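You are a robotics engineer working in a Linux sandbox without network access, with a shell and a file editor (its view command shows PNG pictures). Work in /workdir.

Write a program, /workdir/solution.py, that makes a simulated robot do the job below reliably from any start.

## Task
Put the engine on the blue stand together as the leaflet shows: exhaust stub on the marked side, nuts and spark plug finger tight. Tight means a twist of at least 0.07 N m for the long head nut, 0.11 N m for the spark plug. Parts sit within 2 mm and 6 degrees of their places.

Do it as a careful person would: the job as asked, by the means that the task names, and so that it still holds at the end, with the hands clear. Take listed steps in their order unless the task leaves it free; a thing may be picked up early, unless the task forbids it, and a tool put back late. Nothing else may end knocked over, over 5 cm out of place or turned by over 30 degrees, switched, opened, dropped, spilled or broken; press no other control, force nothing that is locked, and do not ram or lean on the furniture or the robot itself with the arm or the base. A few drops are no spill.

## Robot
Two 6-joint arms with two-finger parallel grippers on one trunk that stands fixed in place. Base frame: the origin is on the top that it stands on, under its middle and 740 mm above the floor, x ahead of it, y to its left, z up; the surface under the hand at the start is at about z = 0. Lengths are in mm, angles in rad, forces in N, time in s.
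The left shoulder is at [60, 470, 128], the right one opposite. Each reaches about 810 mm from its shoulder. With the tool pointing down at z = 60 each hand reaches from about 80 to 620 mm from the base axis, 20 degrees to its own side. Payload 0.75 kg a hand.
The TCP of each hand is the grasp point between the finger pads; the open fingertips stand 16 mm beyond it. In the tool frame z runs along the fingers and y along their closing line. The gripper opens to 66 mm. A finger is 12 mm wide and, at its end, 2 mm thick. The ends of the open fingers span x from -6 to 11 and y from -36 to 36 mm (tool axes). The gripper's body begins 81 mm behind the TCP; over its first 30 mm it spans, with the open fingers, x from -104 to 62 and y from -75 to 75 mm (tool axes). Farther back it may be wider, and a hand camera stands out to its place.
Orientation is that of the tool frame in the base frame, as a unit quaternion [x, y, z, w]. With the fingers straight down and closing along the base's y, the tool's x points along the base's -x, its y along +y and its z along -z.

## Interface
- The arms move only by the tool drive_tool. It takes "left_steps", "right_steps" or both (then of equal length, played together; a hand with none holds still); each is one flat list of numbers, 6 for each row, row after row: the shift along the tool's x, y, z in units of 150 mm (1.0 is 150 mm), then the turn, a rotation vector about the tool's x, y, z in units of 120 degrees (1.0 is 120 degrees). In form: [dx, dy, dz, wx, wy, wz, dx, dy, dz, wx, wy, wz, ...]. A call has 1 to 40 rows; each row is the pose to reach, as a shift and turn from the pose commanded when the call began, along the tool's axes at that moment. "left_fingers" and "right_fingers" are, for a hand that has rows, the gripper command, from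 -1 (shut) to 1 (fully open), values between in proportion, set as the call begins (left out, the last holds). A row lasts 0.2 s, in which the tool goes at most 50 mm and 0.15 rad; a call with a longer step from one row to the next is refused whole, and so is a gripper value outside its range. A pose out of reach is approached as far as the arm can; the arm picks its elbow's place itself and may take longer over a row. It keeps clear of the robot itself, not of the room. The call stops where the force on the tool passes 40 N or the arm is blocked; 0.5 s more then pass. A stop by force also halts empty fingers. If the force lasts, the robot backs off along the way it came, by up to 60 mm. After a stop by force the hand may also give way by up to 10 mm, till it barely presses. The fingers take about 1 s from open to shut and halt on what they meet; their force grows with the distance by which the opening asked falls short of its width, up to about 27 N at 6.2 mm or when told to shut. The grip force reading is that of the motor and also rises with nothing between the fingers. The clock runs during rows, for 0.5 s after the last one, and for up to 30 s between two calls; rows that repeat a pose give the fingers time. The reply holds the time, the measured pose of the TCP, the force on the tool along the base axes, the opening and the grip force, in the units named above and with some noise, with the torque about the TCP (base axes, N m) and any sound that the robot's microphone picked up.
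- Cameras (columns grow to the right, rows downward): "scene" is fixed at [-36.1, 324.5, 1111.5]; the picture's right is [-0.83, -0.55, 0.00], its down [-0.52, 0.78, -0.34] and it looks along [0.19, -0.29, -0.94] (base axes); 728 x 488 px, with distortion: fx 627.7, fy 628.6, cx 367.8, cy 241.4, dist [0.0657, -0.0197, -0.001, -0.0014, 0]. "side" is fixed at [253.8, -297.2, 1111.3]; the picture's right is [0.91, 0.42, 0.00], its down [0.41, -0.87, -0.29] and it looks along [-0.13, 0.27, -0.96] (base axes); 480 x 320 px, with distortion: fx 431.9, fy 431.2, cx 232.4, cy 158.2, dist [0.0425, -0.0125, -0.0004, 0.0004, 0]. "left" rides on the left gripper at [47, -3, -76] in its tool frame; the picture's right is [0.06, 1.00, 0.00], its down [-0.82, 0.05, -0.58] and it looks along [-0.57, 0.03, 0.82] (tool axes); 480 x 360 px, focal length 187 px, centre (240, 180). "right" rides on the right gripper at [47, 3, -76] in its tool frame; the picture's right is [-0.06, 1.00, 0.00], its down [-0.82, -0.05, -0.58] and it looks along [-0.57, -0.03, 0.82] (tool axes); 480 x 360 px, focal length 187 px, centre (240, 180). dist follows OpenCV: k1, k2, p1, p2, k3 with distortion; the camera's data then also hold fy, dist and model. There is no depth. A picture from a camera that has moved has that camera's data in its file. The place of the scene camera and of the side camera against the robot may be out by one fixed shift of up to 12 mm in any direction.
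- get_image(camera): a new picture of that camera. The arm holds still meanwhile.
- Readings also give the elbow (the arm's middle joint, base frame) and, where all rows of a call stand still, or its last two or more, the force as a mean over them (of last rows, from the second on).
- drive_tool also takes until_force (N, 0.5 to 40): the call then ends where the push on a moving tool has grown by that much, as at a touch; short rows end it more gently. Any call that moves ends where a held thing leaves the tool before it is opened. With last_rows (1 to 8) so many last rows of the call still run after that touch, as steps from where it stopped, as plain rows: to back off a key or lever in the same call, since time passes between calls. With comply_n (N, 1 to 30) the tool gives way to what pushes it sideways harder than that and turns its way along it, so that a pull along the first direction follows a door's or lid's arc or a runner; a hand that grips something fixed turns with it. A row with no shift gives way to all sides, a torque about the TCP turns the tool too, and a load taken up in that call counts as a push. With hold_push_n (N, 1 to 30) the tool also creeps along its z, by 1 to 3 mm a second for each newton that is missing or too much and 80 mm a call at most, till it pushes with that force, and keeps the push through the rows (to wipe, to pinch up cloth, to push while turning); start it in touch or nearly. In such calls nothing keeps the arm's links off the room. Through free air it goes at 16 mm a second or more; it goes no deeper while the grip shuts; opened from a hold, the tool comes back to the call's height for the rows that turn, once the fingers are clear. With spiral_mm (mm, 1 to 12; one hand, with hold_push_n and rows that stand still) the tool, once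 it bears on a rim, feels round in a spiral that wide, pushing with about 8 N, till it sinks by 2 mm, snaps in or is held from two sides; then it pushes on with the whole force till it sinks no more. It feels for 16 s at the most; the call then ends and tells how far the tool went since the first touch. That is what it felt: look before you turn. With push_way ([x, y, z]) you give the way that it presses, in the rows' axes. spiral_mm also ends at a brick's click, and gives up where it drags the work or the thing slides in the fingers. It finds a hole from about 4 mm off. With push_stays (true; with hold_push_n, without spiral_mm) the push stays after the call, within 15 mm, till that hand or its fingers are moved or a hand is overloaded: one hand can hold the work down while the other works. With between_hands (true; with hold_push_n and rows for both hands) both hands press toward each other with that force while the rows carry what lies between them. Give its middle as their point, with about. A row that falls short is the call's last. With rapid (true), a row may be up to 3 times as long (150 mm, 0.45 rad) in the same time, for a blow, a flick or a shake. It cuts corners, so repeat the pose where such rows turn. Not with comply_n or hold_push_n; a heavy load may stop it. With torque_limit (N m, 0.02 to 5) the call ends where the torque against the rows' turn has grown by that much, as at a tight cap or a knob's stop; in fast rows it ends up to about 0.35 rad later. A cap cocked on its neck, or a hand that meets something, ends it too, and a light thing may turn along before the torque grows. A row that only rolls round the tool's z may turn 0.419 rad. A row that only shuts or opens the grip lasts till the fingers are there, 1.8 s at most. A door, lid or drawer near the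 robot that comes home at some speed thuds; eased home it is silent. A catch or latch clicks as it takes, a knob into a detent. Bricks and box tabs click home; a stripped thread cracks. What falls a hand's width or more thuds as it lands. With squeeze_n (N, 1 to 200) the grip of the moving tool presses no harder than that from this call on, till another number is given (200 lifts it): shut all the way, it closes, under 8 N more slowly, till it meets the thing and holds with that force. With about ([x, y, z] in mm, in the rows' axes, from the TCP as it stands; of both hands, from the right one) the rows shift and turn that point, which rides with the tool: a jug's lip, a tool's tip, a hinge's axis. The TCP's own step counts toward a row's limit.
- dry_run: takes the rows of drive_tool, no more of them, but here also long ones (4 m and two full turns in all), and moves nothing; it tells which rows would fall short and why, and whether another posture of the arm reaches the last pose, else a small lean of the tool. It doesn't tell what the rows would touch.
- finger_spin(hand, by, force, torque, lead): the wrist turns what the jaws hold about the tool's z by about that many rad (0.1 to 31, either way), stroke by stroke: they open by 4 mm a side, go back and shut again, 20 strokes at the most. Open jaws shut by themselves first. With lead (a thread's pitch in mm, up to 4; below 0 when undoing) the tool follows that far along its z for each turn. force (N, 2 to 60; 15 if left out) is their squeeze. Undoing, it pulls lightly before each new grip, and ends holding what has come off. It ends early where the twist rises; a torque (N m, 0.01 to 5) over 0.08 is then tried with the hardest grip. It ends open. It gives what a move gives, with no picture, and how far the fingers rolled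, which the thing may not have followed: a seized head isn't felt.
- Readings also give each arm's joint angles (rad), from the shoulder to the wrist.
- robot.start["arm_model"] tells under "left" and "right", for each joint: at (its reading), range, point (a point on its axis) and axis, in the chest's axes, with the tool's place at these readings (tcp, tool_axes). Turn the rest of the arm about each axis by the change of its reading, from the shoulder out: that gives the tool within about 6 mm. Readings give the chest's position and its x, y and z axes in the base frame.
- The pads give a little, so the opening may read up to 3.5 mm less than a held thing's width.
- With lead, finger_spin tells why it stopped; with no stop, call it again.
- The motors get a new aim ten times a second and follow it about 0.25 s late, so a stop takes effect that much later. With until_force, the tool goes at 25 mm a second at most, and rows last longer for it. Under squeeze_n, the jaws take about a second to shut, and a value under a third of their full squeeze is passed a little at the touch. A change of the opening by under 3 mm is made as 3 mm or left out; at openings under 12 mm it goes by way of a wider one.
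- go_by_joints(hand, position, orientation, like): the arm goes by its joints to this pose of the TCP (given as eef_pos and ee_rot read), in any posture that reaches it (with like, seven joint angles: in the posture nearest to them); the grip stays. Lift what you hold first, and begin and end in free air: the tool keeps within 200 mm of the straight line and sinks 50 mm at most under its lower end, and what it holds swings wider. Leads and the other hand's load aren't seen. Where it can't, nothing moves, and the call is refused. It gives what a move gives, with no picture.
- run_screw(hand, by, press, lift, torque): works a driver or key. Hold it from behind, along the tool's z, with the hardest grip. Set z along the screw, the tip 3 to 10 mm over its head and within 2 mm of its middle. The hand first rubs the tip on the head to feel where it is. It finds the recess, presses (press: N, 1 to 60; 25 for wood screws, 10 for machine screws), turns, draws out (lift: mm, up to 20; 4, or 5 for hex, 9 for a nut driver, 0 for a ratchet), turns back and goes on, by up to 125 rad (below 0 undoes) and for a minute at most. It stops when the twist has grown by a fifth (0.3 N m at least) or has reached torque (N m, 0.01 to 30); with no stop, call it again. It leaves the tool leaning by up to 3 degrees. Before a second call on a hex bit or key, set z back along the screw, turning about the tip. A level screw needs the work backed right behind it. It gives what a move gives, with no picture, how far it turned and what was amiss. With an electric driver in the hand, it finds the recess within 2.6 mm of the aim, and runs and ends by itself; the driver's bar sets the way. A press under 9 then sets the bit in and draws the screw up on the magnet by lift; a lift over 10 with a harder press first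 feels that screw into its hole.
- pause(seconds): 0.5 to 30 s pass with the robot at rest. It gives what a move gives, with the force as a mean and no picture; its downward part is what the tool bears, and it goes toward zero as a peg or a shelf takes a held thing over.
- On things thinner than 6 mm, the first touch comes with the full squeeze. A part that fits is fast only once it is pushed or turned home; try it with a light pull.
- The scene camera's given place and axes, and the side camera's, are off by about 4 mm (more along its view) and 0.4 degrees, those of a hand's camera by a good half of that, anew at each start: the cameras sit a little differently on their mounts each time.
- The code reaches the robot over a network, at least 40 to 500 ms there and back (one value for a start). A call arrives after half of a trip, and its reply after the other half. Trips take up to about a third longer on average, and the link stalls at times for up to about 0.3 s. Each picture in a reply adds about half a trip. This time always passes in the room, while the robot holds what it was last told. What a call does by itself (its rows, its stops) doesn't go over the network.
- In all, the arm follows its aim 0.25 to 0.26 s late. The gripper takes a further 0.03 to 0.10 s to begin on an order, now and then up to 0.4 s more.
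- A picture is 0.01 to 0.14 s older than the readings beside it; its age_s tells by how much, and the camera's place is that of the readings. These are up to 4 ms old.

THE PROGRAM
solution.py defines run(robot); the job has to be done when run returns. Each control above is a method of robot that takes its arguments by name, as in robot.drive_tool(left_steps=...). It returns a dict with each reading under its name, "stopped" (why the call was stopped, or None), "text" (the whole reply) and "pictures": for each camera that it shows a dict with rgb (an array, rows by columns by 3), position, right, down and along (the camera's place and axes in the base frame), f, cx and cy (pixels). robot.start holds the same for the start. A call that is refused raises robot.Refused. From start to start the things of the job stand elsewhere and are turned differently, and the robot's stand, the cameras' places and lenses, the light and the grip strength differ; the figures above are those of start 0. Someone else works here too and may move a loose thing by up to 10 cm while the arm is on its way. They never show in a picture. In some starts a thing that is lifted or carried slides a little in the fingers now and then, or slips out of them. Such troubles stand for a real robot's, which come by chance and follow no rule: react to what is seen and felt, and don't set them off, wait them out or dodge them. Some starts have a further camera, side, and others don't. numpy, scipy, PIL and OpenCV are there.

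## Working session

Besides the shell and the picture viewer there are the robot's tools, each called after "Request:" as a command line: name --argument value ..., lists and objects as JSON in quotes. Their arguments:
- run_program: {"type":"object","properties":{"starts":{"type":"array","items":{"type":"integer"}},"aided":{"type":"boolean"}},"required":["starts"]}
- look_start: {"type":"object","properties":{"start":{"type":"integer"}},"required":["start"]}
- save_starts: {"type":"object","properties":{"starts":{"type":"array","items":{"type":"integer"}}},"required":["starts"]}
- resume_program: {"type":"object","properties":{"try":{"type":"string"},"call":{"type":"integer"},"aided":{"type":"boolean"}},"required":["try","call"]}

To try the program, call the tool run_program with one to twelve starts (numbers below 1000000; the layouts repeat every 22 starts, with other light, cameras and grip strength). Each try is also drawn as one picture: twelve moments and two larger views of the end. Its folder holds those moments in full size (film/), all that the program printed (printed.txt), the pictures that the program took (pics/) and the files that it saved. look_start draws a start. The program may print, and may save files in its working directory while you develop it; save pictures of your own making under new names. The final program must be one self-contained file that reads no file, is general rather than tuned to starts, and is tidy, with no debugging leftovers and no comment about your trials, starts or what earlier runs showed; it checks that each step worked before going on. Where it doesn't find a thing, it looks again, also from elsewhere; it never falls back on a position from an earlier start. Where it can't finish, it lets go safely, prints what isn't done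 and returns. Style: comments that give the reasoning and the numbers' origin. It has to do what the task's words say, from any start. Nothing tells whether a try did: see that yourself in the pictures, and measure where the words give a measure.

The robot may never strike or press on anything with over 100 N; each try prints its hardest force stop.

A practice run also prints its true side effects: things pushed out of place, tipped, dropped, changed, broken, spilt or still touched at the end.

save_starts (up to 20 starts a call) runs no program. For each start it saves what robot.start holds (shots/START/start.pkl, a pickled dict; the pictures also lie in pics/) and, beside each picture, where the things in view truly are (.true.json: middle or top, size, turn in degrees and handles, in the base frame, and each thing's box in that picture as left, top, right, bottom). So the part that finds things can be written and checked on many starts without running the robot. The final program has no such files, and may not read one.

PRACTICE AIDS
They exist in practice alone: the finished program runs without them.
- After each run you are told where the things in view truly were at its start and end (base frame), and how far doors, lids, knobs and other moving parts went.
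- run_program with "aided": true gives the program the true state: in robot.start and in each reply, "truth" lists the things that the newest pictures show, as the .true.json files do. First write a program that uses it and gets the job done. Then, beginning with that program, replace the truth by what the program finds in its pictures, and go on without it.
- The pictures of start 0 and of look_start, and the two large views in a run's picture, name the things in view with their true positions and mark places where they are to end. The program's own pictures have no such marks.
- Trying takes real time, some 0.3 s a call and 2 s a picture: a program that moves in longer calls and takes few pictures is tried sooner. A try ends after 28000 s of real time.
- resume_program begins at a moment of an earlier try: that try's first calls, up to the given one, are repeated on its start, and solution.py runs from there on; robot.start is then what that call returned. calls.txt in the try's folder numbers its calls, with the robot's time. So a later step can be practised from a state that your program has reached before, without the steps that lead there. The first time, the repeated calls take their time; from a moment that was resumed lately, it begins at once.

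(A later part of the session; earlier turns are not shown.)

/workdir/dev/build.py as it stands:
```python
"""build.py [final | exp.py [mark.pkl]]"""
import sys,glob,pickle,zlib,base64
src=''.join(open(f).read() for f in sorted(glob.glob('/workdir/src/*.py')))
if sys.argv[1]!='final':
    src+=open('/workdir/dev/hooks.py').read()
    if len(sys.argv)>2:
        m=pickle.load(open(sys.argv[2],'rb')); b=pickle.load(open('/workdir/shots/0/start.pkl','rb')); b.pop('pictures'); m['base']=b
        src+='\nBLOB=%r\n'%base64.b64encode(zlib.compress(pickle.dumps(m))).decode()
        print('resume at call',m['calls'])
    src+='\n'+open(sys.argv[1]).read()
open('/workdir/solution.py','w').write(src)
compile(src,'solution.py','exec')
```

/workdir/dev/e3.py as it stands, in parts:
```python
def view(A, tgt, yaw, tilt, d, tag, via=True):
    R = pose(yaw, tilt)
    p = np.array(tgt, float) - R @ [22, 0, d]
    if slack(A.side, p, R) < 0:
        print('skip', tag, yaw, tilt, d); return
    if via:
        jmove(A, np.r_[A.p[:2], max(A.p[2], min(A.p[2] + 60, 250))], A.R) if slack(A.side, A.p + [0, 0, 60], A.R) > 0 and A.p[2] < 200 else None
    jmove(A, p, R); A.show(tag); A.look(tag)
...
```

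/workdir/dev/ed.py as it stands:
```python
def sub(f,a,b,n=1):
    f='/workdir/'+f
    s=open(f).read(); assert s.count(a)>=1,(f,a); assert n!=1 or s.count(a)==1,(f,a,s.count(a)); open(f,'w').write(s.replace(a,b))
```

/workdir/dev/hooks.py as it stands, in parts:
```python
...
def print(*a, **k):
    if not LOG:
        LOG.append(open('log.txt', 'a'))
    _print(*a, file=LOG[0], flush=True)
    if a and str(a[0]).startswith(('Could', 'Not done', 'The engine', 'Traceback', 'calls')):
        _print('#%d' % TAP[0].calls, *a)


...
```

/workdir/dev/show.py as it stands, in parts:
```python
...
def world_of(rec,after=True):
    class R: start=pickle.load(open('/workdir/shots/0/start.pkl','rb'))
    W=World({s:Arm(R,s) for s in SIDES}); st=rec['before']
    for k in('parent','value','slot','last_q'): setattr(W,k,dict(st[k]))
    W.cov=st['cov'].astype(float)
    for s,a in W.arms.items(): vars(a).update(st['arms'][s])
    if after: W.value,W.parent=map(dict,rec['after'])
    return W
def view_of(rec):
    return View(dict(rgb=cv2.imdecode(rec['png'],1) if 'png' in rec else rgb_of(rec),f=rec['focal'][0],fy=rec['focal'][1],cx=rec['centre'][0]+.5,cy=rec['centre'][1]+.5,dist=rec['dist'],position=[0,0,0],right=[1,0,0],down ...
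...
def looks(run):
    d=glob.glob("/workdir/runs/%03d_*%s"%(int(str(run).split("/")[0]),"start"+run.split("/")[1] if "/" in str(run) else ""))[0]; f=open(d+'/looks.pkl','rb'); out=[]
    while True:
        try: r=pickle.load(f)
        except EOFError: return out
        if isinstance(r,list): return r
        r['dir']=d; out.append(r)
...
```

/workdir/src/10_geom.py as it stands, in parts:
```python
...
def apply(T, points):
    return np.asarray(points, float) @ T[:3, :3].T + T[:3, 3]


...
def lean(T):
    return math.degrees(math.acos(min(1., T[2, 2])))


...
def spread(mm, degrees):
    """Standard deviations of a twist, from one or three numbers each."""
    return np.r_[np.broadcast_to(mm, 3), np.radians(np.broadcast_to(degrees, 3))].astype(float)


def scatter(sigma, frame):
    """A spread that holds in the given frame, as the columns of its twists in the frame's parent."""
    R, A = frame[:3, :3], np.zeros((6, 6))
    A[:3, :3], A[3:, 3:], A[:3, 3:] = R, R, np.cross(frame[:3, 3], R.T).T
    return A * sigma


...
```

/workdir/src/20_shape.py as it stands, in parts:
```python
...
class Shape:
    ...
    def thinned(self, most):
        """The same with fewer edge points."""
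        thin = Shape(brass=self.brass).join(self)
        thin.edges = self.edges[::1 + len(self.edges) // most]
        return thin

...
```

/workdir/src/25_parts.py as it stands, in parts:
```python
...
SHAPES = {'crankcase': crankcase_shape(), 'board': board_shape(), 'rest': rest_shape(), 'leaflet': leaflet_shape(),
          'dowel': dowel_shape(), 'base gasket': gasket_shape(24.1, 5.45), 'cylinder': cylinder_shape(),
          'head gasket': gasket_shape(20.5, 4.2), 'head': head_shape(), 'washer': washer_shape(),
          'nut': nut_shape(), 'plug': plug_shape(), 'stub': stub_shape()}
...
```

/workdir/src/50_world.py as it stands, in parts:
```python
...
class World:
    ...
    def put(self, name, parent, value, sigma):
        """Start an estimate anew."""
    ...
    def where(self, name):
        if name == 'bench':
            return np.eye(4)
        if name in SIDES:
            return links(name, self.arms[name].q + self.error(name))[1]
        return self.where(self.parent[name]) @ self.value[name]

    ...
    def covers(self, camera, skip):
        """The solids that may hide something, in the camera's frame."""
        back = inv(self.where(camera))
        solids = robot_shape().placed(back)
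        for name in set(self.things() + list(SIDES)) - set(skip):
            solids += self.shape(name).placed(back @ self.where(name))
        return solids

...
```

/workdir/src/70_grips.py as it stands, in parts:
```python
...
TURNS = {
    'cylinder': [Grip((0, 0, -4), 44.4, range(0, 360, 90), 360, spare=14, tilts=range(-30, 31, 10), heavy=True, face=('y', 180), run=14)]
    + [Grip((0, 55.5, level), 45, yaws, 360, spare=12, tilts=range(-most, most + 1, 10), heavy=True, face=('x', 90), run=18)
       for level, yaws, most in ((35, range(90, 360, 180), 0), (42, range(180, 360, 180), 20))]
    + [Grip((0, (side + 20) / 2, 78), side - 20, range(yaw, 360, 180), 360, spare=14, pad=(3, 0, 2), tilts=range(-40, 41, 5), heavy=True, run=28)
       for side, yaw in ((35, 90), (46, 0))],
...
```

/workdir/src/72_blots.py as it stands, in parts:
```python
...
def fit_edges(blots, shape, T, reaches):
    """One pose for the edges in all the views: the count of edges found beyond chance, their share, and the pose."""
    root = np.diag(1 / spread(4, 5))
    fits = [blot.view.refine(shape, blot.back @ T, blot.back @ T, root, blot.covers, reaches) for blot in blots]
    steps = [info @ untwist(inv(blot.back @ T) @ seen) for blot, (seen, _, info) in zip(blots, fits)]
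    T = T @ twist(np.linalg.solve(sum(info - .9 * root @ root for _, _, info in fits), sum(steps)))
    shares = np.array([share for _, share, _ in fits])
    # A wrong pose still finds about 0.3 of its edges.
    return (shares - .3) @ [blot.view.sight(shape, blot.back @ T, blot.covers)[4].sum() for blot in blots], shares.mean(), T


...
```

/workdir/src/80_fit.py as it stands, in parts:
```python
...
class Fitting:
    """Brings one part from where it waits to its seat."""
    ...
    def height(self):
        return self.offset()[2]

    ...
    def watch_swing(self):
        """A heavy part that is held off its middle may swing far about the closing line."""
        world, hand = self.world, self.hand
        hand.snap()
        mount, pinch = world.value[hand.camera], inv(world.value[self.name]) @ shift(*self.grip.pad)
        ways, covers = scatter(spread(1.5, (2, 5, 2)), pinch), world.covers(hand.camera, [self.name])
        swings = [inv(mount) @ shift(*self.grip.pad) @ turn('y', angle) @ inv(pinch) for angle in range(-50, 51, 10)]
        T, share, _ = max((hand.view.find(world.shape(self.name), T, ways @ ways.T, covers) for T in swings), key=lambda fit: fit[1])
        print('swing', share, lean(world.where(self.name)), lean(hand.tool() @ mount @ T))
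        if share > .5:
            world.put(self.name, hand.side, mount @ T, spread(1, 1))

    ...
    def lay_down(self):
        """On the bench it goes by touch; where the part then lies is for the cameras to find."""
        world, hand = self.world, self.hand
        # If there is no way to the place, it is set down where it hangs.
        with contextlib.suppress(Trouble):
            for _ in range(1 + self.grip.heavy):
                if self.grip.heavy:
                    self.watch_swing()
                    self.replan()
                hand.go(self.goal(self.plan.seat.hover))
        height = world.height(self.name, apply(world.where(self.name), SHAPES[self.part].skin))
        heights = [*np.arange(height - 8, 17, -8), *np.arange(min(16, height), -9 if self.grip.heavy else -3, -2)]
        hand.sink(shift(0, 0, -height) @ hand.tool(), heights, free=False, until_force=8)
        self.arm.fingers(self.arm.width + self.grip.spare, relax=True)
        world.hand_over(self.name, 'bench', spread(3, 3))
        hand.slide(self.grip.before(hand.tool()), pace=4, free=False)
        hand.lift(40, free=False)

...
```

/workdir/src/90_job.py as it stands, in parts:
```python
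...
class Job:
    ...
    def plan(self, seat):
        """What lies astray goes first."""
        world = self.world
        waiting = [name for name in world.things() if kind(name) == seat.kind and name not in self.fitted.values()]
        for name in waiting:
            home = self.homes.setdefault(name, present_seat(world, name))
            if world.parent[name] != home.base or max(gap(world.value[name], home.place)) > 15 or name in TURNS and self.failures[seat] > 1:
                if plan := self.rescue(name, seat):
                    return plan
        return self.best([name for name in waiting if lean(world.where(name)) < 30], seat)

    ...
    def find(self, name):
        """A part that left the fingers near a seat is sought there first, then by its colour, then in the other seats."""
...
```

```bash
cd /workdir; cat > /tmp/e2.py <<'E'
from ed import sub
sub('src/90_job.py', """ > 15 or name in TURNS and self.failures[seat] > 1:
""", """ > 15:
""")
sub('src/80_fit.py', """        height = world.height(self.name, apply(world.where(self.name), SHAPES[self.part].skin))
""", """        height = max(0, world.height(self.name, apply(world.where(self.name), SHAPES[self.part].skin)))
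""")
E
PYTHONPATH=dev python3 /tmp/e2.py; cat dev/full.py dev/off3.py; cat dev/chaos1.py; grep -n "def find" -A28 src/30_view.py
```

```text
_run = run
_stock = Job.take_stock
def take_stock(self, trouble):
    print('== trouble', repr(trouble), 'call', TAP[0].calls, ''.join(traceback.format_tb(trouble.__traceback__)[-3:]))
    for c in ['scene'] + [s for s, h in self.hands.items() if h.away()]:
        TAP[0].get_image(camera=c)
    return _stock(self, trouble)
Job.take_stock = take_stock
if 'BLOB' in globals():
    _Job = Job
    def main(robot):
        global Job
        job = resumed(robot, BLOB)
        job.scout.survey = lambda: None
        Job = lambda robot: job
        _run(robot)
    run = wrapped(main)
else:
    run = wrapped(_run)
# blind dry run of an experiment build: off3.py START
import os,sys
os.makedirs('/tmp/off_start%s'%sys.argv[1],exist_ok=True); os.chdir('/tmp/off_start%s'%sys.argv[1]); open('log.txt','w')
sys.path.insert(0,'/workdir/dev')
src=open('/workdir/dev/off2.py').read().split("os.makedirs")[0]
sys.argv=sys.argv[:2]; exec(src)
def inspect(self,name,spot):
    W=self.world
    if not W.known(name): W.put(name,'bench',upright(*spot),spread(1,1))
    elif lean(W.where(name))<10 and kind(name) not in STANDING: W.put(name,'bench',upright(*W.where(name)[:2,3],0,heading(W.where(name))),spread(1,1))
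    return True
g['Scout'].inspect=inspect
g['run'](Fake(int(sys.argv[1])%22))
PLAN = {
 200: [('cylinder', .3)],
 201: [('cylinder', .5)],
 202: [('cylinder', .6)],
 203: [('cylinder', .7)],
 205: [('cylinder', .8)],
 207: [('cylinder', .4)],
 209: [('cylinder', .55)],
 212: [('cylinder', .65)],
 213: [('cylinder', .45)],
 216: [('cylinder', .35)],
 217: [('cylinder', .75)],
 218: [('cylinder', .6)],
}
192:    def find(self, shape, prior, cov, covers):
193-        """As refine(), but first searching as far as cov lets the shape stray in the picture."""
194-        root = np.linalg.cholesky(np.linalg.inv(cov)).T
195-        P, uv = self.sight(shape, prior, covers, border=-30)[:2]
196-        if len(P) < 8:
197-            return prior, 0., root.T @ root
198-        ways = np.linalg.inv(root)
199-        moves = np.stack([self.project(apply(prior @ twist(way * 1e-3), P)) - uv for way in ways.T], 2) / 1e-3
200-        stray = math.sqrt((moves ** 2).sum() / len(P) / 2)
201-        starts = [prior]
202-        if stray > 1.2:
203-            # search() covers slides; the three strongest other changes of the outline are tried in steps of 2 px.
204-            slide = np.linalg.pinv(moves.mean(0))
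205-            warps = (moves - moves.mean(0)) @ (np.eye(6) - slide @ moves.mean(0))
206-            _, sizes, axes = np.linalg.svd(warps.reshape(-1, 6) / math.sqrt(len(P)), full_matrices=False)
207-            counts = np.minimum((4, 2, 1), np.round(2.2 * sizes[:3] / 2)).astype(int)
208-            tries = []
209-            for amounts in itertools.product(*(np.arange(-n, n + 1) * 2.2 / (n + .5) for n in counts)):
210-                step = amounts @ axes[:3]
211-                score, by = self.search(shape, prior @ twist(ways @ step), int(min(60, 3 + 3 * stray)), covers)
212-                tries.append((score, step + slide @ by))
213-            for _, step in sorted(tries, key=lambda t: -t[0])[:4]:
214-                for _ in range(2):
215-                    step = step + slide @ self.search(shape, prior @ twist(ways @ step), 5, covers)[1]
216-                starts.append(prior @ twist(ways @ step))
217-        reaches = (4, 3, 3, 2, 2, 1.5, 1.5) if stray > 1.2 else (3, 2, 2, 1.5, 1.5)
218-        fits = [self.refine(shape, T, prior, root, covers, reaches) for T in starts]
219-        # A fit that lies many standard deviations off has to be that much clearer to count.
220-        fits = [(T, share - .003 * np.sum((root @ untwist(inv(prior) @ T)) ** 2), info) for T, share, info in fits]
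```

```bash
cd /workdir; python3 dev/build.py dev/full.py; cat > dev/piv2.py <<'E'
from show import *
import time,types
for run,call,tr in (('35/209',94,64),('35/209',98,24),('35/207',95,48),('35/218',116,43),('35/202',93,90),('35/217',218,112),('35/218',87,119)):
    rec=[r for r in looks(run) if r['call']==call][0]; v=view_of(rec); c=rec['camera']; W=world_of(rec); side=c.split()[0]
    hand=types.SimpleNamespace(snap=lambda:0,view=v,camera=c,side=side,tool=lambda:W.where(side))
    f=types.SimpleNamespace(world=W,hand=hand,name='cylinder',grip=types.SimpleNamespace(pad=(3,0,2) if W.arms[side].width<40 else (4.2,0,12)))
    t=time.time(); Fitting.watch_swing(f); print(run,call,'true',tr,'got %.0f'%lean(W.where('cylinder')),'%.0fs'%(time.time()-t),flush=True)
E
cd dev; (timeout 500 python3 off2.py 3 > /tmp/o3.txt 2>&1; tail -3 /tmp/o3.txt) & timeout 500 python3 piv2.py; wait
```

```text
swing 0.5796648311679118 89.7258806799321 66.33055005099881
35/209 94 true 64 got 66 70s
swing 0.7058391604409017 1.4641125709734026 24.23866636050012
35/209 98 true 24 got 24 18s
#776 The engine is together.
#776 calls 776 robot s 0.0 real s 91 cpu 90 rss 223
swing 0.3940053767632277 75.3239500326119 45.65493981617881
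35/207 95 true 48 got 75 69s
swing 0.43971450875384666 1.3300419878667795 41.64317396120507
35/218 116 true 43 got 1 18s
swing 0.542079666593771 89.39892924747576 89.36519382410926
35/202 93 true 90 got 89 72s
swing 0.49016282033502334 90.83477531481655 112.03986849836139
35/217 218 true 112 got 91 56s
swing 0.3718281262895008 118.73414117202998 119.13123721086534
35/218 87 true 119 got 119 66s
```

```bash
cd /workdir; cat > /tmp/e2.py <<'E'
from ed import sub
sub('src/80_fit.py', """        ways, covers = scatter(spread(1.5, (2, 5, 2)), pinch), world.covers(hand.camera, [self.name])
""", """        ways, covers = scatter(spread(1.5, (2, 4, 2)), pinch), world.covers(hand.camera, [self.name])
        shape = world.shape(self.name).thinned(700)
""")
sub('src/80_fit.py', """hand.view.find(world.shape(self.name), T, ways""", """hand.view.find(shape, T, ways""")
sub('src/80_fit.py', """        if share > .5:
            world.put(self.name, hand.side""", """        # A wrong pose still finds about 0.3 of its edges.
        if share > .35:
            world.put(self.name, hand.side""")
E
PYTHONPATH=dev python3 /tmp/e2.py; grep -n "def thinned" -A8 src/20_shape.py; python3 dev/build.py dev/full.py; cd dev; timeout 500 python3 piv2.py
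```

```text
83:    def thinned(self, most):
84-        """The same with fewer edge points."""
85-        thin = Shape(brass=self.brass).join(self)
86-        thin.edges = self.edges[::1 + len(self.edges) // most]
87-        return thin
88-
89-    def placed(self, T):
90-        back = inv(T)
91-        return [planes @ back for planes in self.solids]
swing 0.4640013175377545 89.7258806799321 71.30240652538251
35/209 94 true 64 got 71 18s
swing 0.7038718510122857 1.4641125709734026 24.51443854207166
35/209 98 true 24 got 25 17s
swing 0.42456182664498876 75.3239500326119 45.85428497331174
35/207 95 true 48 got 46 18s
swing 0.4077385834454523 1.3300419878667795 40.19972509555848
35/218 116 true 43 got 40 16s
swing 0.5111920675305931 89.39892924747576 89.32750502591583
35/202 93 true 90 got 89 20s
swing 0.47546375775261224 90.83477531481655 111.743776631792
35/217 218 true 112 got 112 15s
swing 0.3765741320149975 118.73414117202998 119.13216824386355
35/218 87 true 119 got 119 18s
```

```bash
cd /workdir
python3 dev/build.py dev/full.py; grep -n "^CAP" dev/hooks.py; tail -c 600 solution.py
```

```text
7:CAP = 5400
ock = Job.take_stock
def take_stock(self, trouble):
    print('== trouble', repr(trouble), 'call', TAP[0].calls, ''.join(traceback.format_tb(trouble.__traceback__)[-3:]))
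    for c in ['scene'] + [s for s, h in self.hands.items() if h.away()]:
        TAP[0].get_image(camera=c)
    return _stock(self, trouble)
Job.take_stock = take_stock
if 'BLOB' in globals():
    _Job = Job
    def main(robot):
        global Job
        job = resumed(robot, BLOB)
        job.scout.survey = lambda: None
        Job = lambda robot: job
        _run(robot)
    run = wrapped(main)
else:
    run = wrapped(_run)
```

Request:
run_program --starts '[311,312,314,316,318,319,321,324,325,326,327,329]'

```text
start 311: the program ran to its end; ended at 1597 s after 824 calls; force stops 0; side effects: none; picture: runs/036_start311/film.png
truly, at the start (base frame, mm): base gasket middle [53.0, 213.0, 22.0], turned -93.0 degrees; cylinder middle [189.0, 221.0, 39.0], turned -91.0 degrees; head gasket middle [47.0, 110.0, 22.0], turned -93.0 degrees; cylinder head middle [179.0, 323.0, 11.0], turned -109.0 degrees; head washer middle [95.0, -198.0, 22.0], turned -53.0 degrees; head washer middle [125.0, -238.0, 22.0], turned -53.0 degrees; head washer middle [154.0, -278.0, 22.0], turned -53.0 degrees; head washer middle [184.0, -318.0, 22.0], turned -53.0 degrees; long head nut middle [135.0, -168.0, 22.0], turned -53.0 degrees; long head nut middle [165.0, -208.0, 22.0], turned -53.0 degrees; long head nut middle [195.0, -248.0, 22.0], turned -53.0 degrees; long head nut middle [224.0, -288.0, 22.0], turned -53.0 degrees; spark plug middle [135.0, -336.0, 52.0], turned -53.0 degrees; engine leaflet middle [424.0, 320.0, 133.0], turned -73.0 degrees; engine parts board middle [144.0, -255.0, 14.0], turned -53.0 degrees
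truly, at the end (base frame, mm): cylinder middle [195.0, 20.0, 148.0], turned -90.0 degrees; cylinder head middle [200.0, 21.0, 199.0], turned 89.0 degrees; head washer middle [176.0, 44.0, 211.0], turned -99.0 degrees; head washer middle [175.0, -4.0, 211.0], turned -93.0 degrees; head washer middle [224.0, -4.0, 211.0], turned -159.0 degrees; head washer middle [223.0, 44.0, 211.0], turned -118.0 degrees; long head nut middle [224.0, 44.0, 221.0], turned -121.0 degrees; long head nut middle [176.0, -4.0, 221.0], turned -104.0 degrees; long head nut middle [176.0, 44.0, 221.0], turned -139.0 degrees; long head nut middle [224.0, -4.0, 221.0], turned -156.0 degrees; spark plug middle [200.0, 21.0, 234.0], turned -121.0 degrees; engine leaflet middle [424.0, 320.0, 133.0], turned -73.0 degrees; engine parts board middle [139.0, -261.0, 14.0], turned -53.0 degrees
#824 The engine is together.
#824 calls 824 robot s 1596.8 real s 2768 cpu 258 rss 224

start 312: the program ran to its end; ended at 1602 s after 874 calls; force stops 0; side effects: none; picture: runs/036_start312/film.png
truly, at the start (base frame, mm): dowel sleeve middle [-2.0, -182.0, 20.0], turned -68.0 degrees; dowel sleeve middle [16.0, -228.0, 20.0], turned -68.0 degrees; base gasket middle [69.0, 314.0, 22.0], turned -96.0 degrees; cylinder middle [201.0, 227.0, 39.0], turned -68.0 degrees; head gasket middle [59.0, 211.0, 22.0], turned -96.0 degrees; cylinder head middle [239.0, 383.0, 11.0], turned -115.0 degrees; head washer middle [44.0, -163.0, 22.0], turned -68.0 degrees; head washer middle [63.0, -210.0, 22.0], turned -68.0 degrees; head washer middle [81.0, -256.0, 22.0], turned -68.0 degrees; head washer middle [100.0, -303.0, 22.0], turned -68.0 degrees; long head nut middle [91.0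, -145.0, 22.0], turned -68.0 degrees; long head nut middle [109.0, -192.0, 22.0], turned -68.0 degrees; long head nut middle [128.0, -238.0, 22.0], turned -68.0 degrees; long head nut middle [146.0, -285.0, 22.0], turned -68.0 degrees; spark plug middle [48.0, -307.0, 52.0], turned -68.0 degrees; engine leaflet middle [467.0, 301.0, 133.0], turned -103.0 degrees
truly, at the end (base frame, mm): cylinder middle [195.0, 20.0, 148.0], turned -90.0 degrees; cylinder head middle [199.0, 20.0, 199.0], turned -90.0 degrees; head washer middle [223.0, -4.0, 211.0], turned -91.0 degrees; head washer middle [176.0, 44.0, 211.0], turned -146.0 degrees; head washer middle [176.0, -4.0, 211.0], turned -154.0 degrees; long head nut middle [224.0, 44.0, 221.0], turned -156.0 degrees; long head nut middle [176.0, -4.0, 221.0], turned -101.0 degrees; long head nut middle [176.0, 44.0, 221.0], turned 171.0 degrees; long head nut middle [224.0, -4.0, 221.0], turned 73.0 degrees; spark plug middle [199.0, 20.0, 234.0], turned -147.0 degrees; engine leaflet middle [467.0, 301.0, 133.0], turned -103.0 degrees; engine parts board middle [74.0, -237.0, 14.0], turned -68.0 degrees; gasket rest middle [64.0, 262.0, 11.0], turned -96.0 degrees
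#874 The engine is together.
#874 calls 874 robot s 1601.7 real s 2956 cpu 286 rss 223

start 314: the program ran to its end; ended at 1895 s after 1022 calls; force stops 0; side effects: none; picture: runs/036_start314/film.png
truly, at the start (base frame, mm): dowel sleeve middle [224.0, -121.0, 20.0], turned -119.0 degrees; base gasket middle [47.0, 291.0, 22.0], turned -97.0 degrees; cylinder middle [221.0, 212.0, 39.0], turned -60.0 degrees; head gasket middle [35.0, 188.0, 22.0], turned -97.0 degrees; cylinder head middle [250.0, 377.0, 11.0], turned -110.0 degrees; head washer middle [268.0, -145.0, 22.0], turned -119.0 degrees; head washer middle [244.0, -189.0, 22.0], turned -119.0 degrees; head washer middle [220.0, -233.0, 22.0], turned -119.0 degrees; head washer middle [196.0, -277.0, 22.0], turned -119.0 degrees; long head nut middle [312.0, -169.0, 22.0], turned -119.0 degrees; long head nut middle [288.0, -213.0, 22.0], turned -119.0 degrees; long head nut middle [264.0, -257.0, 22.0], turned -119.0 degrees; long head nut middle [240.0, -301.0, 22.0], turned -119.0 degrees; spark plug middle [159.0, -240.0, 52.0], turned -119.0 degrees; engine parts board middle [236.0, -213.0, 14.0], turned -119.0 degrees; engine leaflet middle [481.0, 248.0, 133.0], turned -80.0 degrees
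truly, at the end (base frame, mm): cylinder middle [195.0, 20.0, 148.0], turned -91.0 degrees; cylinder head middle [200.0, 20.0, 199.0], turned 90.0 degrees; head washer middle [176.0, -4.0, 211.0], turned -135.0 degrees; head washer middle [175.0, 44.0, 211.0], turned 172.0 degrees; head washer middle [224.0, -4.0, 211.0], turned 68.0 degrees; long head nut middle [224.0, 44.0, 221.0], turned 105.0 degrees; long head nut middle [176.0, -4.0, 221.0], turned 119.0 degrees; long head nut middle [176.0, 44.0, 221.0], turned 36.0 degrees; long head nut middle [224.0, -4.0, 221.0], turned 86.0 degrees; spark plug middle [200.0, 20.0, 234.0], turned 154.0 degrees; engine parts board middle [230.0, -220.0, 14.0], turned -120.0 degrees; engine leaflet middle [481.0, 248.0, 133.0], turned -80.0 degrees
#100 Could not put on a base gasket: the base gasket is not where it was.
#122 Could not put on a base gasket: the base gasket is not where it was.
#150 Could not put on a base gasket: the base gasket is not where it was.
#201 Could not put on a cylinder: the cylinder is not where it was.
#249 Could not put on a cylinder: the cylinder is not where it was.
#326 Could not put on a head: the head is not where it was.
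#1022 The engine is together.
#1022 calls 1022 robot s 1894.7 real s 3446 cpu 398 rss 283

start 316: the program ran to its end; ended at 1389 s after 801 calls; force stops 0; side effects: none; picture: runs/036_start316/film.png
truly, at the start (base frame, mm): dowel sleeve middle [254.0, -213.0, 20.0], turned -126.0 degrees; dowel sleeve middle [224.0, -253.0, 20.0], turned -126.0 degrees; base gasket middle [30.0, 290.0, 22.0], turned -86.0 degrees; cylinder middle [241.0, 224.0, 39.0], turned -93.0 degrees; head gasket middle [38.0, 186.0, 22.0], turned -86.0 degrees; cylinder head middle [196.0, 375.0, 11.0], turned -122.0 degrees; head washer middle [294.0, -243.0, 22.0], turned -126.0 degrees; head washer middle [265.0, -283.0, 22.0], turned -126.0 degrees; head washer middle [235.0, -323.0, 22.0], turned -126.0 degrees; head washer middle [206.0, -363.0, 22.0], turned -126.0 degrees; long head nut middle [335.0, -272.0, 22.0], turned -126.0 degrees; long head nut middle [305.0, -312.0, 22.0], turned -126.0 degrees; long head nut middle [275.0, -353.0, 22.0], turned -126.0 degrees; long head nut middle [246.0, -393.0, 22.0], turned -126.0 degrees; spark plug middle [174.0, -322.0, 52.0], turned -126.0 degrees; engine leaflet middle [457.0, 274.0, 133.0], turned -92.0 degrees
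truly, at the end (base frame, mm): cylinder middle [195.0, 20.0, 148.0], turned -90.0 degrees; cylinder head middle [200.0, 21.0, 199.0], turned -90.0 degrees; head washer middle [176.0, -4.0, 211.0], turned -114.0 degrees; head washer middle [176.0, 44.0, 211.0], turned -152.0 degrees; head washer middle [224.0, -4.0, 211.0], turned 158.0 degrees; long head nut middle [224.0, 44.0, 221.0], turned 147.0 degrees; long head nut middle [176.0, -4.0, 221.0], turned -154.0 degrees; long head nut middle [176.0, 44.0, 221.0], turned 171.0 degrees; long head nut middle [224.0, -4.0, 221.0], turned 85.0 degrees; spark plug middle [200.0, 21.0, 234.0], turned 180.0 degrees; engine leaflet middle [457.0, 274.0, 133.0], turned -92.0 degrees; engine parts board middle [248.0, -307.0, 14.0], turned -126.0 degrees
#801 The engine is together.
#801 calls 801 robot s 1389.1 real s 2632 cpu 275 rss 224

start 318: the program ran to its end; ended at 1094 s after 449 calls; force stops 0; side effects: none; picture: runs/036_start318/film.png
truly, at the start (base frame, mm): dowel sleeve middle [267.0, -147.0, 20.0], turned -129.0 degrees; dowel sleeve middle [236.0, -185.0, 20.0], turned -129.0 degrees; base gasket middle [26.0, 317.0, 22.0], turned -95.0 degrees; cylinder middle [246.0, 240.0, 39.0], turned -56.0 degrees; head gasket middle [17.0, 213.0, 22.0], turned -95.0 degrees; cylinder head middle [209.0, 365.0, 11.0], turned -87.0 degrees; head washer middle [306.0, -178.0, 22.0], turned -129.0 degrees; head washer middle [274.0, -217.0, 22.0], turned -129.0 degrees; head washer middle [243.0, -256.0, 22.0], turned -129.0 degrees; head washer middle [211.0, -294.0, 22.0], turned -129.0 degrees; long head nut middle [345.0, -210.0, 22.0], turned -129.0 degrees; long head nut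 middle [313.0, -248.0, 22.0], turned -129.0 degrees; long head nut middle [282.0, -287.0, 22.0], turned -129.0 degrees; long head nut middle [250.0, -326.0, 22.0], turned -129.0 degrees; spark plug middle [182.0, -251.0, 52.0], turned -129.0 degrees; engine leaflet middle [466.0, 364.0, 133.0], turned -79.0 degrees
truly, at the end (base frame, mm): cylinder middle [195.0, 20.0, 148.0], turned -90.0 degrees; cylinder head middle [200.0, 20.0, 199.0], turned -90.0 degrees; head washer middle [224.0, 44.0, 211.0], turned -124.0 degrees; head washer middle [277.0, -134.0, 13.0], turned -55.0 degrees; head washer middle [242.0, -257.0, 22.0], turned -129.0 degrees; head washer middle [211.0, -296.0, 22.0], turned -129.0 degrees; long head nut middle [344.0, -210.0, 22.0], turned -129.0 degrees; long head nut middle [312.0, -249.0, 22.0], turned -129.0 degrees; long head nut middle [281.0, -288.0, 22.0], turned -129.0 degrees; long head nut middle [250.0, -327.0, 22.0], turned -129.0 degrees; spark plug middle [181.0, -252.0, 52.0], turned -129.0 degrees; engine leaflet middle [466.0, 364.0, 133.0], turned -79.0 degrees; engine parts board middle [262.0, -240.0, 14.0], turned -129.0 degrees
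#190 Could not put on a head: the head is not where it was.
#270 Could not put on a washer: the washer is not where it was.
#327 Could not find the washer: the washer is not where it was.
#385 Could not find the washer: the washer is not where it was.
#444 Could not find the washer: the washer is not where it was.
#449 Not done: find the washer; put on a washer; put on a washer; put on a washer; put on a nut; put on a nut; put on a nut; put on a nut; tighten a nut; tighten a nut; tighten a nut; tighten a nut; put on a plug; tighten a plug.
#449 calls 449 robot s 1093.3 real s 1880 cpu 268 rss 301

start 319: the program ran to its end; ended at 1458 s after 812 calls; force stops 0; side effects: none; picture: runs/036_start319/film.png
truly, at the start (base frame, mm): dowel sleeve middle [138.0, -102.0, 20.0], turned -107.0 degrees; dowel sleeve middle [123.0, -149.0, 20.0], turned -107.0 degrees; base gasket middle [99.0, 290.0, 22.0], turned -112.0 degrees; cylinder middle [276.0, 260.0, 39.0], turned -88.0 degrees; head gasket middle [61.0, 194.0, 22.0], turned -112.0 degrees; cylinder head middle [221.0, 404.0, 11.0], turned -88.0 degrees; head washer middle [185.0, -117.0, 22.0], turned -107.0 degrees; head washer middle [170.0, -164.0, 22.0], turned -107.0 degrees; head washer middle [155.0, -212.0, 22.0], turned -107.0 degrees; head washer middle [140.0, -260.0, 22.0], turned -107.0 degrees; long head nut middle [233.0, -132.0, 22.0], turned -107.0 degrees; long head nut middle [218.0, -179.0, 22.0], turned -107.0 degrees; long head nut middle [203.0, -227.0, 22.0], turned -107.0 degrees; long head nut middle [188.0, -275.0, 22.0], turned -107.0 degrees; spark plug middle [97.0, -230.0, 52.0], turned -107.0 degrees; engine leaflet middle [478.0, 299.0, 133.0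], turned -94.0 degrees
truly, at the end (base frame, mm): cylinder middle [195.0, 20.0, 148.0], turned -90.0 degrees; cylinder head middle [200.0, 20.0, 199.0], turned -90.0 degrees; head washer middle [176.0, -4.0, 211.0], turned -137.0 degrees; head washer middle [176.0, 44.0, 211.0], turned -166.0 degrees; head washer middle [224.0, -4.0, 211.0], turned 159.0 degrees; long head nut middle [224.0, 44.0, 221.0], turned 168.0 degrees; long head nut middle [176.0, 44.0, 221.0], turned 155.0 degrees; long head nut middle [224.0, -4.0, 221.0], turned 161.0 degrees; long head nut middle [176.0, -4.0, 221.0], turned -163.0 degrees; spark plug middle [200.0, 20.0, 234.0], turned 153.0 degrees; engine leaflet middle [478.0, 299.0, 133.0], turned -94.0 degrees; engine parts board middle [164.0, -195.0, 14.0], turned -108.0 degrees; gasket rest middle [80.0, 242.0, 11.0], turned -112.0 degrees
#812 The engine is together.
#812 calls 812 robot s 1458.1 real s 2703 cpu 266 rss 224

start 321: the program ran to its end; ended at 1408 s after 818 calls; force stops 0; side effects: none; picture: runs/036_start321/film.png
truly, at the start (base frame, mm): dowel sleeve middle [103.0, -111.0, 20.0], turned -84.0 degrees; dowel sleeve middle [109.0, -161.0, 20.0], turned -84.0 degrees; base gasket middle [38.0, 212.0, 22.0], turned -92.0 degrees; cylinder middle [200.0, 222.0, 39.0], turned -76.0 degrees; head gasket middle [34.0, 108.0, 22.0], turned -92.0 degrees; cylinder head middle [214.0, 356.0, 11.0], turned -83.0 degrees; head washer middle [153.0, -105.0, 22.0], turned -84.0 degrees; head washer middle [159.0, -155.0, 22.0], turned -84.0 degrees; head washer middle [164.0, -205.0, 22.0], turned -84.0 degrees; head washer middle [170.0, -254.0, 22.0], turned -84.0 degrees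; long head nut middle [203.0, -100.0, 22.0], turned -84.0 degrees; long head nut middle [208.0, -149.0, 22.0], turned -84.0 degrees; long head nut middle [214.0, -199.0, 22.0], turned -84.0 degrees; long head nut middle [220.0, -249.0, 22.0], turned -84.0 degrees; spark plug middle [119.0, -245.0, 52.0], turned -84.0 degrees; engine leaflet middle [420.0, 327.0, 133.0], turned -78.0 degrees
truly, at the end (base frame, mm): cylinder middle [195.0, 20.0, 148.0], turned -90.0 degrees; cylinder head middle [199.0, 21.0, 199.0], turned 90.0 degrees; head washer middle [176.0, -4.0, 211.0], turned -113.0 degrees; head washer middle [176.0, 44.0, 211.0], turned -166.0 degrees; long head nut middle [224.0, 44.0, 221.0], turned 166.0 degrees; long head nut middle [176.0, -4.0, 221.0], turned 177.0 degrees; long head nut middle [176.0, 44.0, 221.0], turned 172.0 degrees; long head nut middle [224.0, -4.0, 221.0], turned 147.0 degrees; spark plug middle [199.0, 21.0, 234.0], turned 150.0 degrees; engine leaflet middle [420.0, 327.0, 133.0], turned -78.0 degrees; engine parts board middle [164.0, -183.0, 14.0], turned -84.0 degrees
#818 The engine is together.
#818 calls 818 robot s 1408.1 real s 2709 cpu 270 rss 224

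start 324: the program ran to its end; ended at 1607 s after 849 calls; force stops 2, the hardest at 43 N; side effects: none; picture: runs/036_start324/film.png
truly, at the start (base frame, mm): dowel sleeve middle [169.0, -213.0, 20.0], turned -77.0 degrees; dowel sleeve middle [181.0, -262.0, 20.0], turned -77.0 degrees; base gasket middle [48.0, 248.0, 22.0], turned -85.0 degrees; cylinder middle [188.0, 129.0, 39.0], turned -57.0 degrees; head gasket middle [57.0, 144.0, 22.0], turned -85.0 degrees; cylinder head middle [247.0, 281.0, 11.0], turned -99.0 degrees; head washer middle [218.0, -202.0, 22.0], turned -77.0 degrees; head washer middle [229.0, -250.0, 22.0], turned -77.0 degrees; head washer middle [241.0, -299.0, 22.0], turned -77.0 degrees; head washer middle [252.0, -348.0, 22.0], turned -77.0 degrees; long head nut middle [267.0, -190.0, 22.0], turned -77.0 degrees; long head nut middle [278.0, -239.0, 22.0], turned -77.0 degrees; long head nut middle [289.0, -288.0, 22.0], turned -77.0 degrees; long head nut middle [301.0, -336.0, 22.0], turned -77.0 degrees; spark plug middle [200.0, -345.0, 52.0], turned -77.0 degrees; engine parts board middle [240.0, -274.0, 14.0], turned -77.0 degrees
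truly, at the end (base frame, mm): cylinder middle [195.0, -80.0, 148.0], turned -91.0 degrees; cylinder head middle [199.0, -81.0, 199.0], turned -91.0 degrees; head washer middle [176.0, -104.0, 211.0], turned -78.0 degrees; head washer middle [224.0, -104.0, 211.0], turned -1.0 degrees; long head nut middle [224.0, -56.0, 221.0], turned -60.0 degrees; long head nut middle [176.0, -104.0, 221.0], turned -125.0 degrees; long head nut middle [176.0, -56.0, 221.0], turned 21.0 degrees; long head nut middle [224.0, -104.0, 221.0], turned -37.0 degrees; spark plug middle [199.0, -81.0, 234.0], turned -178.0 degrees; engine parts board middle [235.0, -276.0, 14.0], turned -76.0 degrees; engine leaflet middle [463.0, 139.0, 133.0], turned -92.0 degrees
#24 Could not put on a dowel: the hand was stopped on its way to the dowel.
#849 The engine is together.
#849 calls 849 robot s 1607.2 real s 2854 cpu 309 rss 230

start 325: the program ran to its end; ended at 1776 s after 851 calls; force stops 0; side effects: none; picture: runs/036_start325/film.png
truly, at the start (base frame, mm): dowel sleeve middle [104.0, -152.0, 20.0], turned -125.0 degrees; dowel sleeve middle [75.0, -193.0, 20.0], turned -125.0 degrees; base gasket middle [41.0, 304.0, 22.0], turned -83.0 degrees; cylinder middle [202.0, 238.0, 39.0], turned -102.0 degrees; head gasket middle [53.0, 200.0, 22.0], turned -83.0 degrees; cylinder head middle [185.0, 339.0, 11.0], turned -89.0 degrees; head washer middle [116.0, -222.0, 22.0], turned -125.0 degrees; head washer middle [87.0, -263.0, 22.0], turned -125.0 degrees; head washer middle [58.0, -304.0, 22.0], turned -125.0 degrees; long head nut middle [186.0, -210.0, 22.0], turned -125.0 degrees; long head nut middle [157.0, -251.0, 22.0], turned -125.0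 degrees; long head nut middle [128.0, -292.0, 22.0], turned -125.0 degrees; long head nut middle [99.0, -333.0, 22.0], turned -125.0 degrees; spark plug middle [26.0, -263.0, 52.0], turned -125.0 degrees; engine leaflet middle [427.0, 209.0, 133.0], turned -79.0 degrees; engine parts board middle [106.0, -245.0, 14.0], turned -125.0 degrees
truly, at the end (base frame, mm): cylinder middle [195.0, 20.0, 148.0], turned -90.0 degrees; cylinder head middle [200.0, 21.0, 199.0], turned -90.0 degrees; head washer middle [224.0, 44.0, 211.0], turned -159.0 degrees; head washer middle [176.0, -3.0, 211.0], turned -170.0 degrees; head washer middle [176.0, 44.0, 211.0], turned 134.0 degrees; head washer middle [224.0, -4.0, 211.0], turned 111.0 degrees; long head nut middle [224.0, 44.0, 221.0], turned 148.0 degrees; long head nut middle [176.0, -4.0, 221.0], turned 114.0 degrees; long head nut middle [176.0, 44.0, 221.0], turned 94.0 degrees; long head nut middle [224.0, -4.0, 221.0], turned 149.0 degrees; spark plug middle [200.0, 21.0, 234.0], turned -179.0 degrees; engine leaflet middle [427.0, 209.0, 133.0], turned -79.0 degrees; engine parts board middle [103.0, -245.0, 14.0], turned -124.0 degrees
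#13 Could not find the rest: the rest is not where it was.
#31 Could not find the rest: the rest is not where it was.
#851 The engine is together.
#851 calls 851 robot s 1775.5 real s 2974 cpu 308 rss 233

start 326: the program ran to its end; ended at 329 s after 159 calls; force stops 0; side effects: none; picture: runs/036_start326/film.png
truly, at the start (base frame, mm): dowel sleeve middle [207.0, -320.0, 20.0], turned -81.0 degrees; dowel sleeve middle [215.0, -370.0, 20.0], turned -81.0 degrees; base gasket middle [74.0, 254.0, 22.0], turned -101.0 degrees; cylinder middle [204.0, 148.0, 39.0], turned -88.0 degrees; head gasket middle [55.0, 151.0, 22.0], turned -101.0 degrees; cylinder head middle [274.0, 255.0, 11.0], turned -70.0 degrees; head washer middle [256.0, -312.0, 22.0], turned -81.0 degrees; head washer middle [264.0, -361.0, 22.0], turned -81.0 degrees; head washer middle [272.0, -411.0, 22.0], turned -81.0 degrees; head washer middle [280.0, -460.0, 22.0], turned -81.0 degrees; long head nut middle [305.0, -304.0, 22.0], turned -81.0 degrees; long head nut middle [313.0, -353.0, 22.0], turned -81.0 degrees; long head nut middle [322.0, -403.0, 22.0], turned -81.0 degrees; long head nut middle [330.0, -452.0, 22.0], turned -81.0 degrees; spark plug middle [229.0, -453.0, 52.0], turned -81.0 degrees; engine parts board middle [273.0, -385.0, 14.0], turned -81.0 degrees
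truly, at the end (base frame, mm): dowel sleeve middle [224.0, -104.0, 120.0], turned -122.0 degrees; base gasket middle [200.0, -80.0, 119.0], turned 1.0 degrees; cylinder middle [312.0, 193.0, 50.0], turned -91.0 degrees; head gasket middle [55.0, 151.0, 22.0], turned -101.0 degrees; cylinder head middle [273.0, 257.0, 11.0], turned -69.0 degrees; head washer middle [254.0, -313.0, 22.0], turned -80.0 degrees; head washer middle [263.0, -363.0, 22.0], turned -80.0 degrees; head washer middle [271.0, -412.0, 22.0], turned -80.0 degrees; head washer middle [280.0, -461.0, 22.0], turned -80.0 degrees; long head nut middle [303.0, -305.0, 22.0], turned -80.0 degrees; long head nut middle [312.0, -354.0, 22.0], turned -80.0 degrees; long head nut middle [320.0, -403.0, 22.0], turned -80.0 degrees; long head nut middle [329.0, -452.0, 22.0], turned -80.0 degrees; spark plug middle [228.0, -455.0, 52.0], turned -80.0 degrees; engine parts board middle [272.0, -386.0, 14.0], turned -80.0 degrees; engine leaflet middle [463.0, 187.0, 133.0], turned -90.0 degrees
#130 Could not put on a cylinder: the cylinder is not where it was.
#143 Could not put on a cylinder: no hand reaches both the cylinder and its place.
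#146 Could not put on a cylinder: no hand reaches both the cylinder and its place.
#149 Could not put on a cylinder: no hand reaches both the cylinder and its place.
#152 Could not put on a cylinder: no hand reaches both the cylinder and its place.
#155 Could not put on a cylinder: no hand reaches both the cylinder and its place.
#159 Not done: put on a cylinder; put on a head gasket; put on a head; put on a washer; put on a washer; put on a washer; put on a washer; put on a nut; put on a nut; put on a nut; put on a nut; tighten a nut; tighten a nut; tighten a nut; tighten a nut; put on a plug; tighten a plug.
#159 calls 159 robot s 328.9 real s 879 cpu 122 rss 323

start 327: the program ran to its end; ended at 2082 s after 973 calls; force stops 0; side effects: none; picture: runs/036_start327/film.png
truly, at the start (base frame, mm): dowel sleeve middle [33.0, -126.0, 20.0], turned -123.0 degrees; dowel sleeve middle [6.0, -168.0, 20.0], turned -123.0 degrees; base gasket middle [17.0, 272.0, 22.0], turned -98.0 degrees; cylinder middle [165.0, 184.0, 39.0], turned -82.0 degrees; head gasket middle [2.0, 169.0, 22.0], turned -98.0 degrees; cylinder head middle [201.0, 296.0, 11.0], turned -95.0 degrees; head washer middle [75.0, -153.0, 22.0], turned -123.0 degrees; head washer middle [48.0, -195.0, 22.0], turned -123.0 degrees; head washer middle [21.0, -237.0, 22.0], turned -123.0 degrees; head washer middle [-6.0, -279.0, 22.0], turned -123.0 degrees; long head nut middle [118.0, -180.0, 22.0], turned -123.0 degrees; long head nut middle [91.0, -222.0, 22.0], turned -123.0 degrees; long head nut middle [64.0, -264.0, 22.0], turned -123.0 degrees; long head nut middle [37.0, -306.0, 22.0], turned -123.0 degrees; spark plug middle [-39.0, -240.0, 52.0], turned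 -123.0 degrees; engine leaflet middle [399.0, 309.0, 133.0], turned -82.0 degrees
truly, at the end (base frame, mm): cylinder middle [145.0, -30.0, 148.0], turned -91.0 degrees; cylinder head middle [149.0, -30.0, 199.0], turned -91.0 degrees; head washer middle [174.0, -6.0, 211.0], turned -121.0 degrees; head washer middle [125.0, -54.0, 211.0], turned 170.0 degrees; head washer middle [126.0, -6.0, 211.0], turned -144.0 degrees; long head nut middle [174.0, -6.0, 221.0], turned -153.0 degrees; long head nut middle [126.0, -54.0, 221.0], turned 158.0 degrees; long head nut middle [126.0, -6.0, 221.0], turned 163.0 degrees; long head nut middle [174.0, -54.0, 221.0], turned 146.0 degrees; spark plug middle [149.0, -30.0, 234.0], turned 150.0 degrees; engine leaflet middle [399.0, 309.0, 133.0], turned -82.0 degrees; engine parts board middle [37.0, -220.0, 14.0], turned -123.0 degrees
#155 Could not put on a cylinder: the cylinder is not where it was.
#281 Could not put on a head: the head is not where it was.
#306 Could not put on a head: the head is not where it was.
#973 The engine is together.
#973 calls 973 robot s 2081.6 real s 3646 cpu 469 rss 312

start 329: the program ran to its end; ended at 1540 s after 870 calls; force stops 0; side effects: none; picture: runs/036_start329/film.png
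truly, at the start (base frame, mm): dowel sleeve middle [211.0, -186.0, 20.0], turned -89.0 degrees; dowel sleeve middle [212.0, -236.0, 20.0], turned -89.0 degrees; base gasket middle [18.0, 238.0, 22.0], turned -70.0 degrees; cylinder middle [256.0, 152.0, 39.0], turned -56.0 degrees; head gasket middle [53.0, 141.0, 22.0], turned -70.0 degrees; cylinder head middle [245.0, 317.0, 11.0], turned -107.0 degrees; head washer middle [261.0, -185.0, 22.0], turned -89.0 degrees; head washer middle [262.0, -235.0, 22.0], turned -89.0 degrees; head washer middle [263.0, -285.0, 22.0], turned -89.0 degrees; head washer middle [263.0, -335.0, 22.0], turned -89.0 degrees; long head nut middle [311.0, -184.0, 22.0], turned -89.0 degrees; long head nut middle [312.0, -234.0, 22.0], turned -89.0 degrees; long head nut middle [313.0, -284.0, 22.0], turned -89.0 degrees; long head nut middle [313.0, -334.0, 22.0], turned -89.0 degrees; spark plug middle [213.0, -321.0, 52.0], turned -89.0 degrees; engine parts board middle [267.0, -260.0, 14.0], turned -89.0 degrees
truly, at the end (base frame, mm): cylinder middle [195.0, 20.0, 148.0], turned -90.0 degrees; cylinder head middle [201.0, 21.0, 199.0], turned -90.0 degrees; head washer middle [224.0, 44.0, 211.0], turned -53.0 degrees; head washer middle [176.0, -4.0, 211.0], turned 21.0 degrees; head washer middle [224.0, -4.0, 211.0], turned -91.0 degrees; head washer middle [176.0, 44.0, 211.0], turned -47.0 degrees; long head nut middle [224.0, 44.0, 221.0], turned -92.0 degrees; long head nut middle [176.0, -4.0, 221.0], turned -50.0 degrees; long head nut middle [176.0, 44.0, 221.0], turned -55.0 degrees; long head nut middle [224.0, -4.0, 221.0], turned 37.0 degrees; spark plug middle [201.0, 20.0, 234.0], turned -120.0 degrees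; engine parts board middle [263.0, -263.0, 14.0], turned -89.0 degrees; engine leaflet middle [489.0, 256.0, 133.0], turned -100.0 degrees
#396 Could not put on a nut: the nut is not where it was.
#870 The engine is together.
#870 calls 870 robot s 1540.1 real s 2871 cpu 302 rss 245
```

```bash
cd /workdir
grep -n -v "^   #\|^ *File\|^    " runs/036_start318/log.txt | sed -n '/plan washer/,$p' | cut -c1-170 | head -90
```

```text
424:plan washer 2 right crankcase [24.  24.  91.5] lean 0 drop 7.3 merit 3.13 slant 20 20 (0, 0, 1)
444:take miss [ 1.05 -0.62 -0.37]
463:over [ 1.36 -0.25  8.17]
469:after [-0.11  0.4  -2.94] [1.4 4.9 1.8]
481:clear [ 0.27  0.05 -0.46] 0.9649391768322206
482:== mark fit washer 7 call 258 t 607.9 real 1281 cpu 197 22:58:19
483:plan washer 3 right crankcase [-24.  -24.   91.5] lean 0 drop 7.3 merit 3.59 slant 10 10 (0, 0, 1)
494:take miss [ 1.2   0.11 -0.78]
504:Could not put on a washer: the washer is not where it was.
505:== trouble Lost('the washer is not where it was') call 270   File "solution.py", line 2740, in g
511:
513:== mark find washer 3 call 273 t 640.8 real 1334 cpu 208 22:59:12
570:   confirm washer 3 crankcase [np.float64(0.3832006169781857)] [223.97  -4.09 209.8 ]
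577:   confirm washer 3 crankcase [np.float64(0.3832006169781857), np.float64(0.3855565815754284)] [223.99  -4.06 209.79]
583:   confirm washer 3 crankcase [np.float64(0.29544763775464195)] [175.99  -4.06 209.94]
589:   confirm washer 3 crankcase [np.float64(0.29544763775464195), np.float64(0.3595887478784607)] [175.97  -4.02 209.92]
594:   confirm washer 3 board [np.float64(0.0)] [ 272.4  -217.5    19.94]
601:   confirm washer 3 crankcase [np.float64(0.3252231836608239)] [175.97  44.06 209.81]
608:   confirm washer 3 crankcase [np.float64(0.3252231836608239), np.float64(0.2873591266015856)] [175.97  44.05 209.82]
609:Could not find the washer: the washer is not where it was.
610:== trouble Lost('the washer is not where it was') call 327   File "solution.py", line 2587, in work
617:
619:== mark find washer 3 call 330 t 789.4 real 1523 cpu 229 23:02:21
676:   confirm washer 3 crankcase [np.float64(0.34687912565250273)] [224.1   -3.86 209.75]
683:   confirm washer 3 crankcase [np.float64(0.34687912565250273), np.float64(0.39874632446926755)] [224.1   -3.86 209.76]
689:   confirm washer 3 crankcase [np.float64(0.2922159173559127)] [176.1   -3.87 209.91]
695:   confirm washer 3 crankcase [np.float64(0.2922159173559127), np.float64(0.3808174559955406)] [176.1   -3.85 209.9 ]
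700:   confirm washer 3 board [np.float64(0.0)] [ 272.61 -217.41   19.95]
707:   confirm washer 3 crankcase [np.float64(0.318850345264643)] [176.06  44.2  209.81]
714:   confirm washer 3 crankcase [np.float64(0.318850345264643), np.float64(0.32385730768629695)] [176.06  44.18 209.81]
715:Could not find the washer: the washer is not where it was.
716:== trouble Lost('the washer is not where it was') call 385   File "solution.py", line 2587, in work
723:
725:== mark find washer 3 call 388 t 937.9 real 1718 cpu 249 23:05:36
782:   confirm washer 3 crankcase [np.float64(0.3080340193892947)] [224.16  -3.78 209.72]
789:   confirm washer 3 crankcase [np.float64(0.3080340193892947), np.float64(0.31150570617964224)] [224.16  -3.79 209.72]
795:   confirm washer 3 crankcase [np.float64(0.2970471959798845)] [176.16  -3.8  209.87]
801:   confirm washer 3 crankcase [np.float64(0.2970471959798845), np.float64(0.36538583189150975)] [176.15  -3.79 209.86]
806:   confirm washer 3 board [np.float64(0.0)] [ 272.73 -217.35   19.96]
813:   confirm washer 3 crankcase [np.float64(0.33219614721749796)] [176.13  44.26 209.77]
820:   confirm washer 3 crankcase [np.float64(0.33219614721749796), np.float64(0.36957087341038497)] [176.13  44.25 209.77]
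821:Could not find the washer: the washer is not where it was.
822:== trouble Lost('the washer is not where it was') call 444   File "solution.py", line 2587, in work
829:
832:Not done: find the washer; put on a washer; put on a washer; put on a washer; put on a nut; put on a nut; put on a nut; put on a nut; tighten a nut; tighten a nut; ti
833:calls 449 robot s 1093.3 real s 1880 cpu 268 rss 301
```

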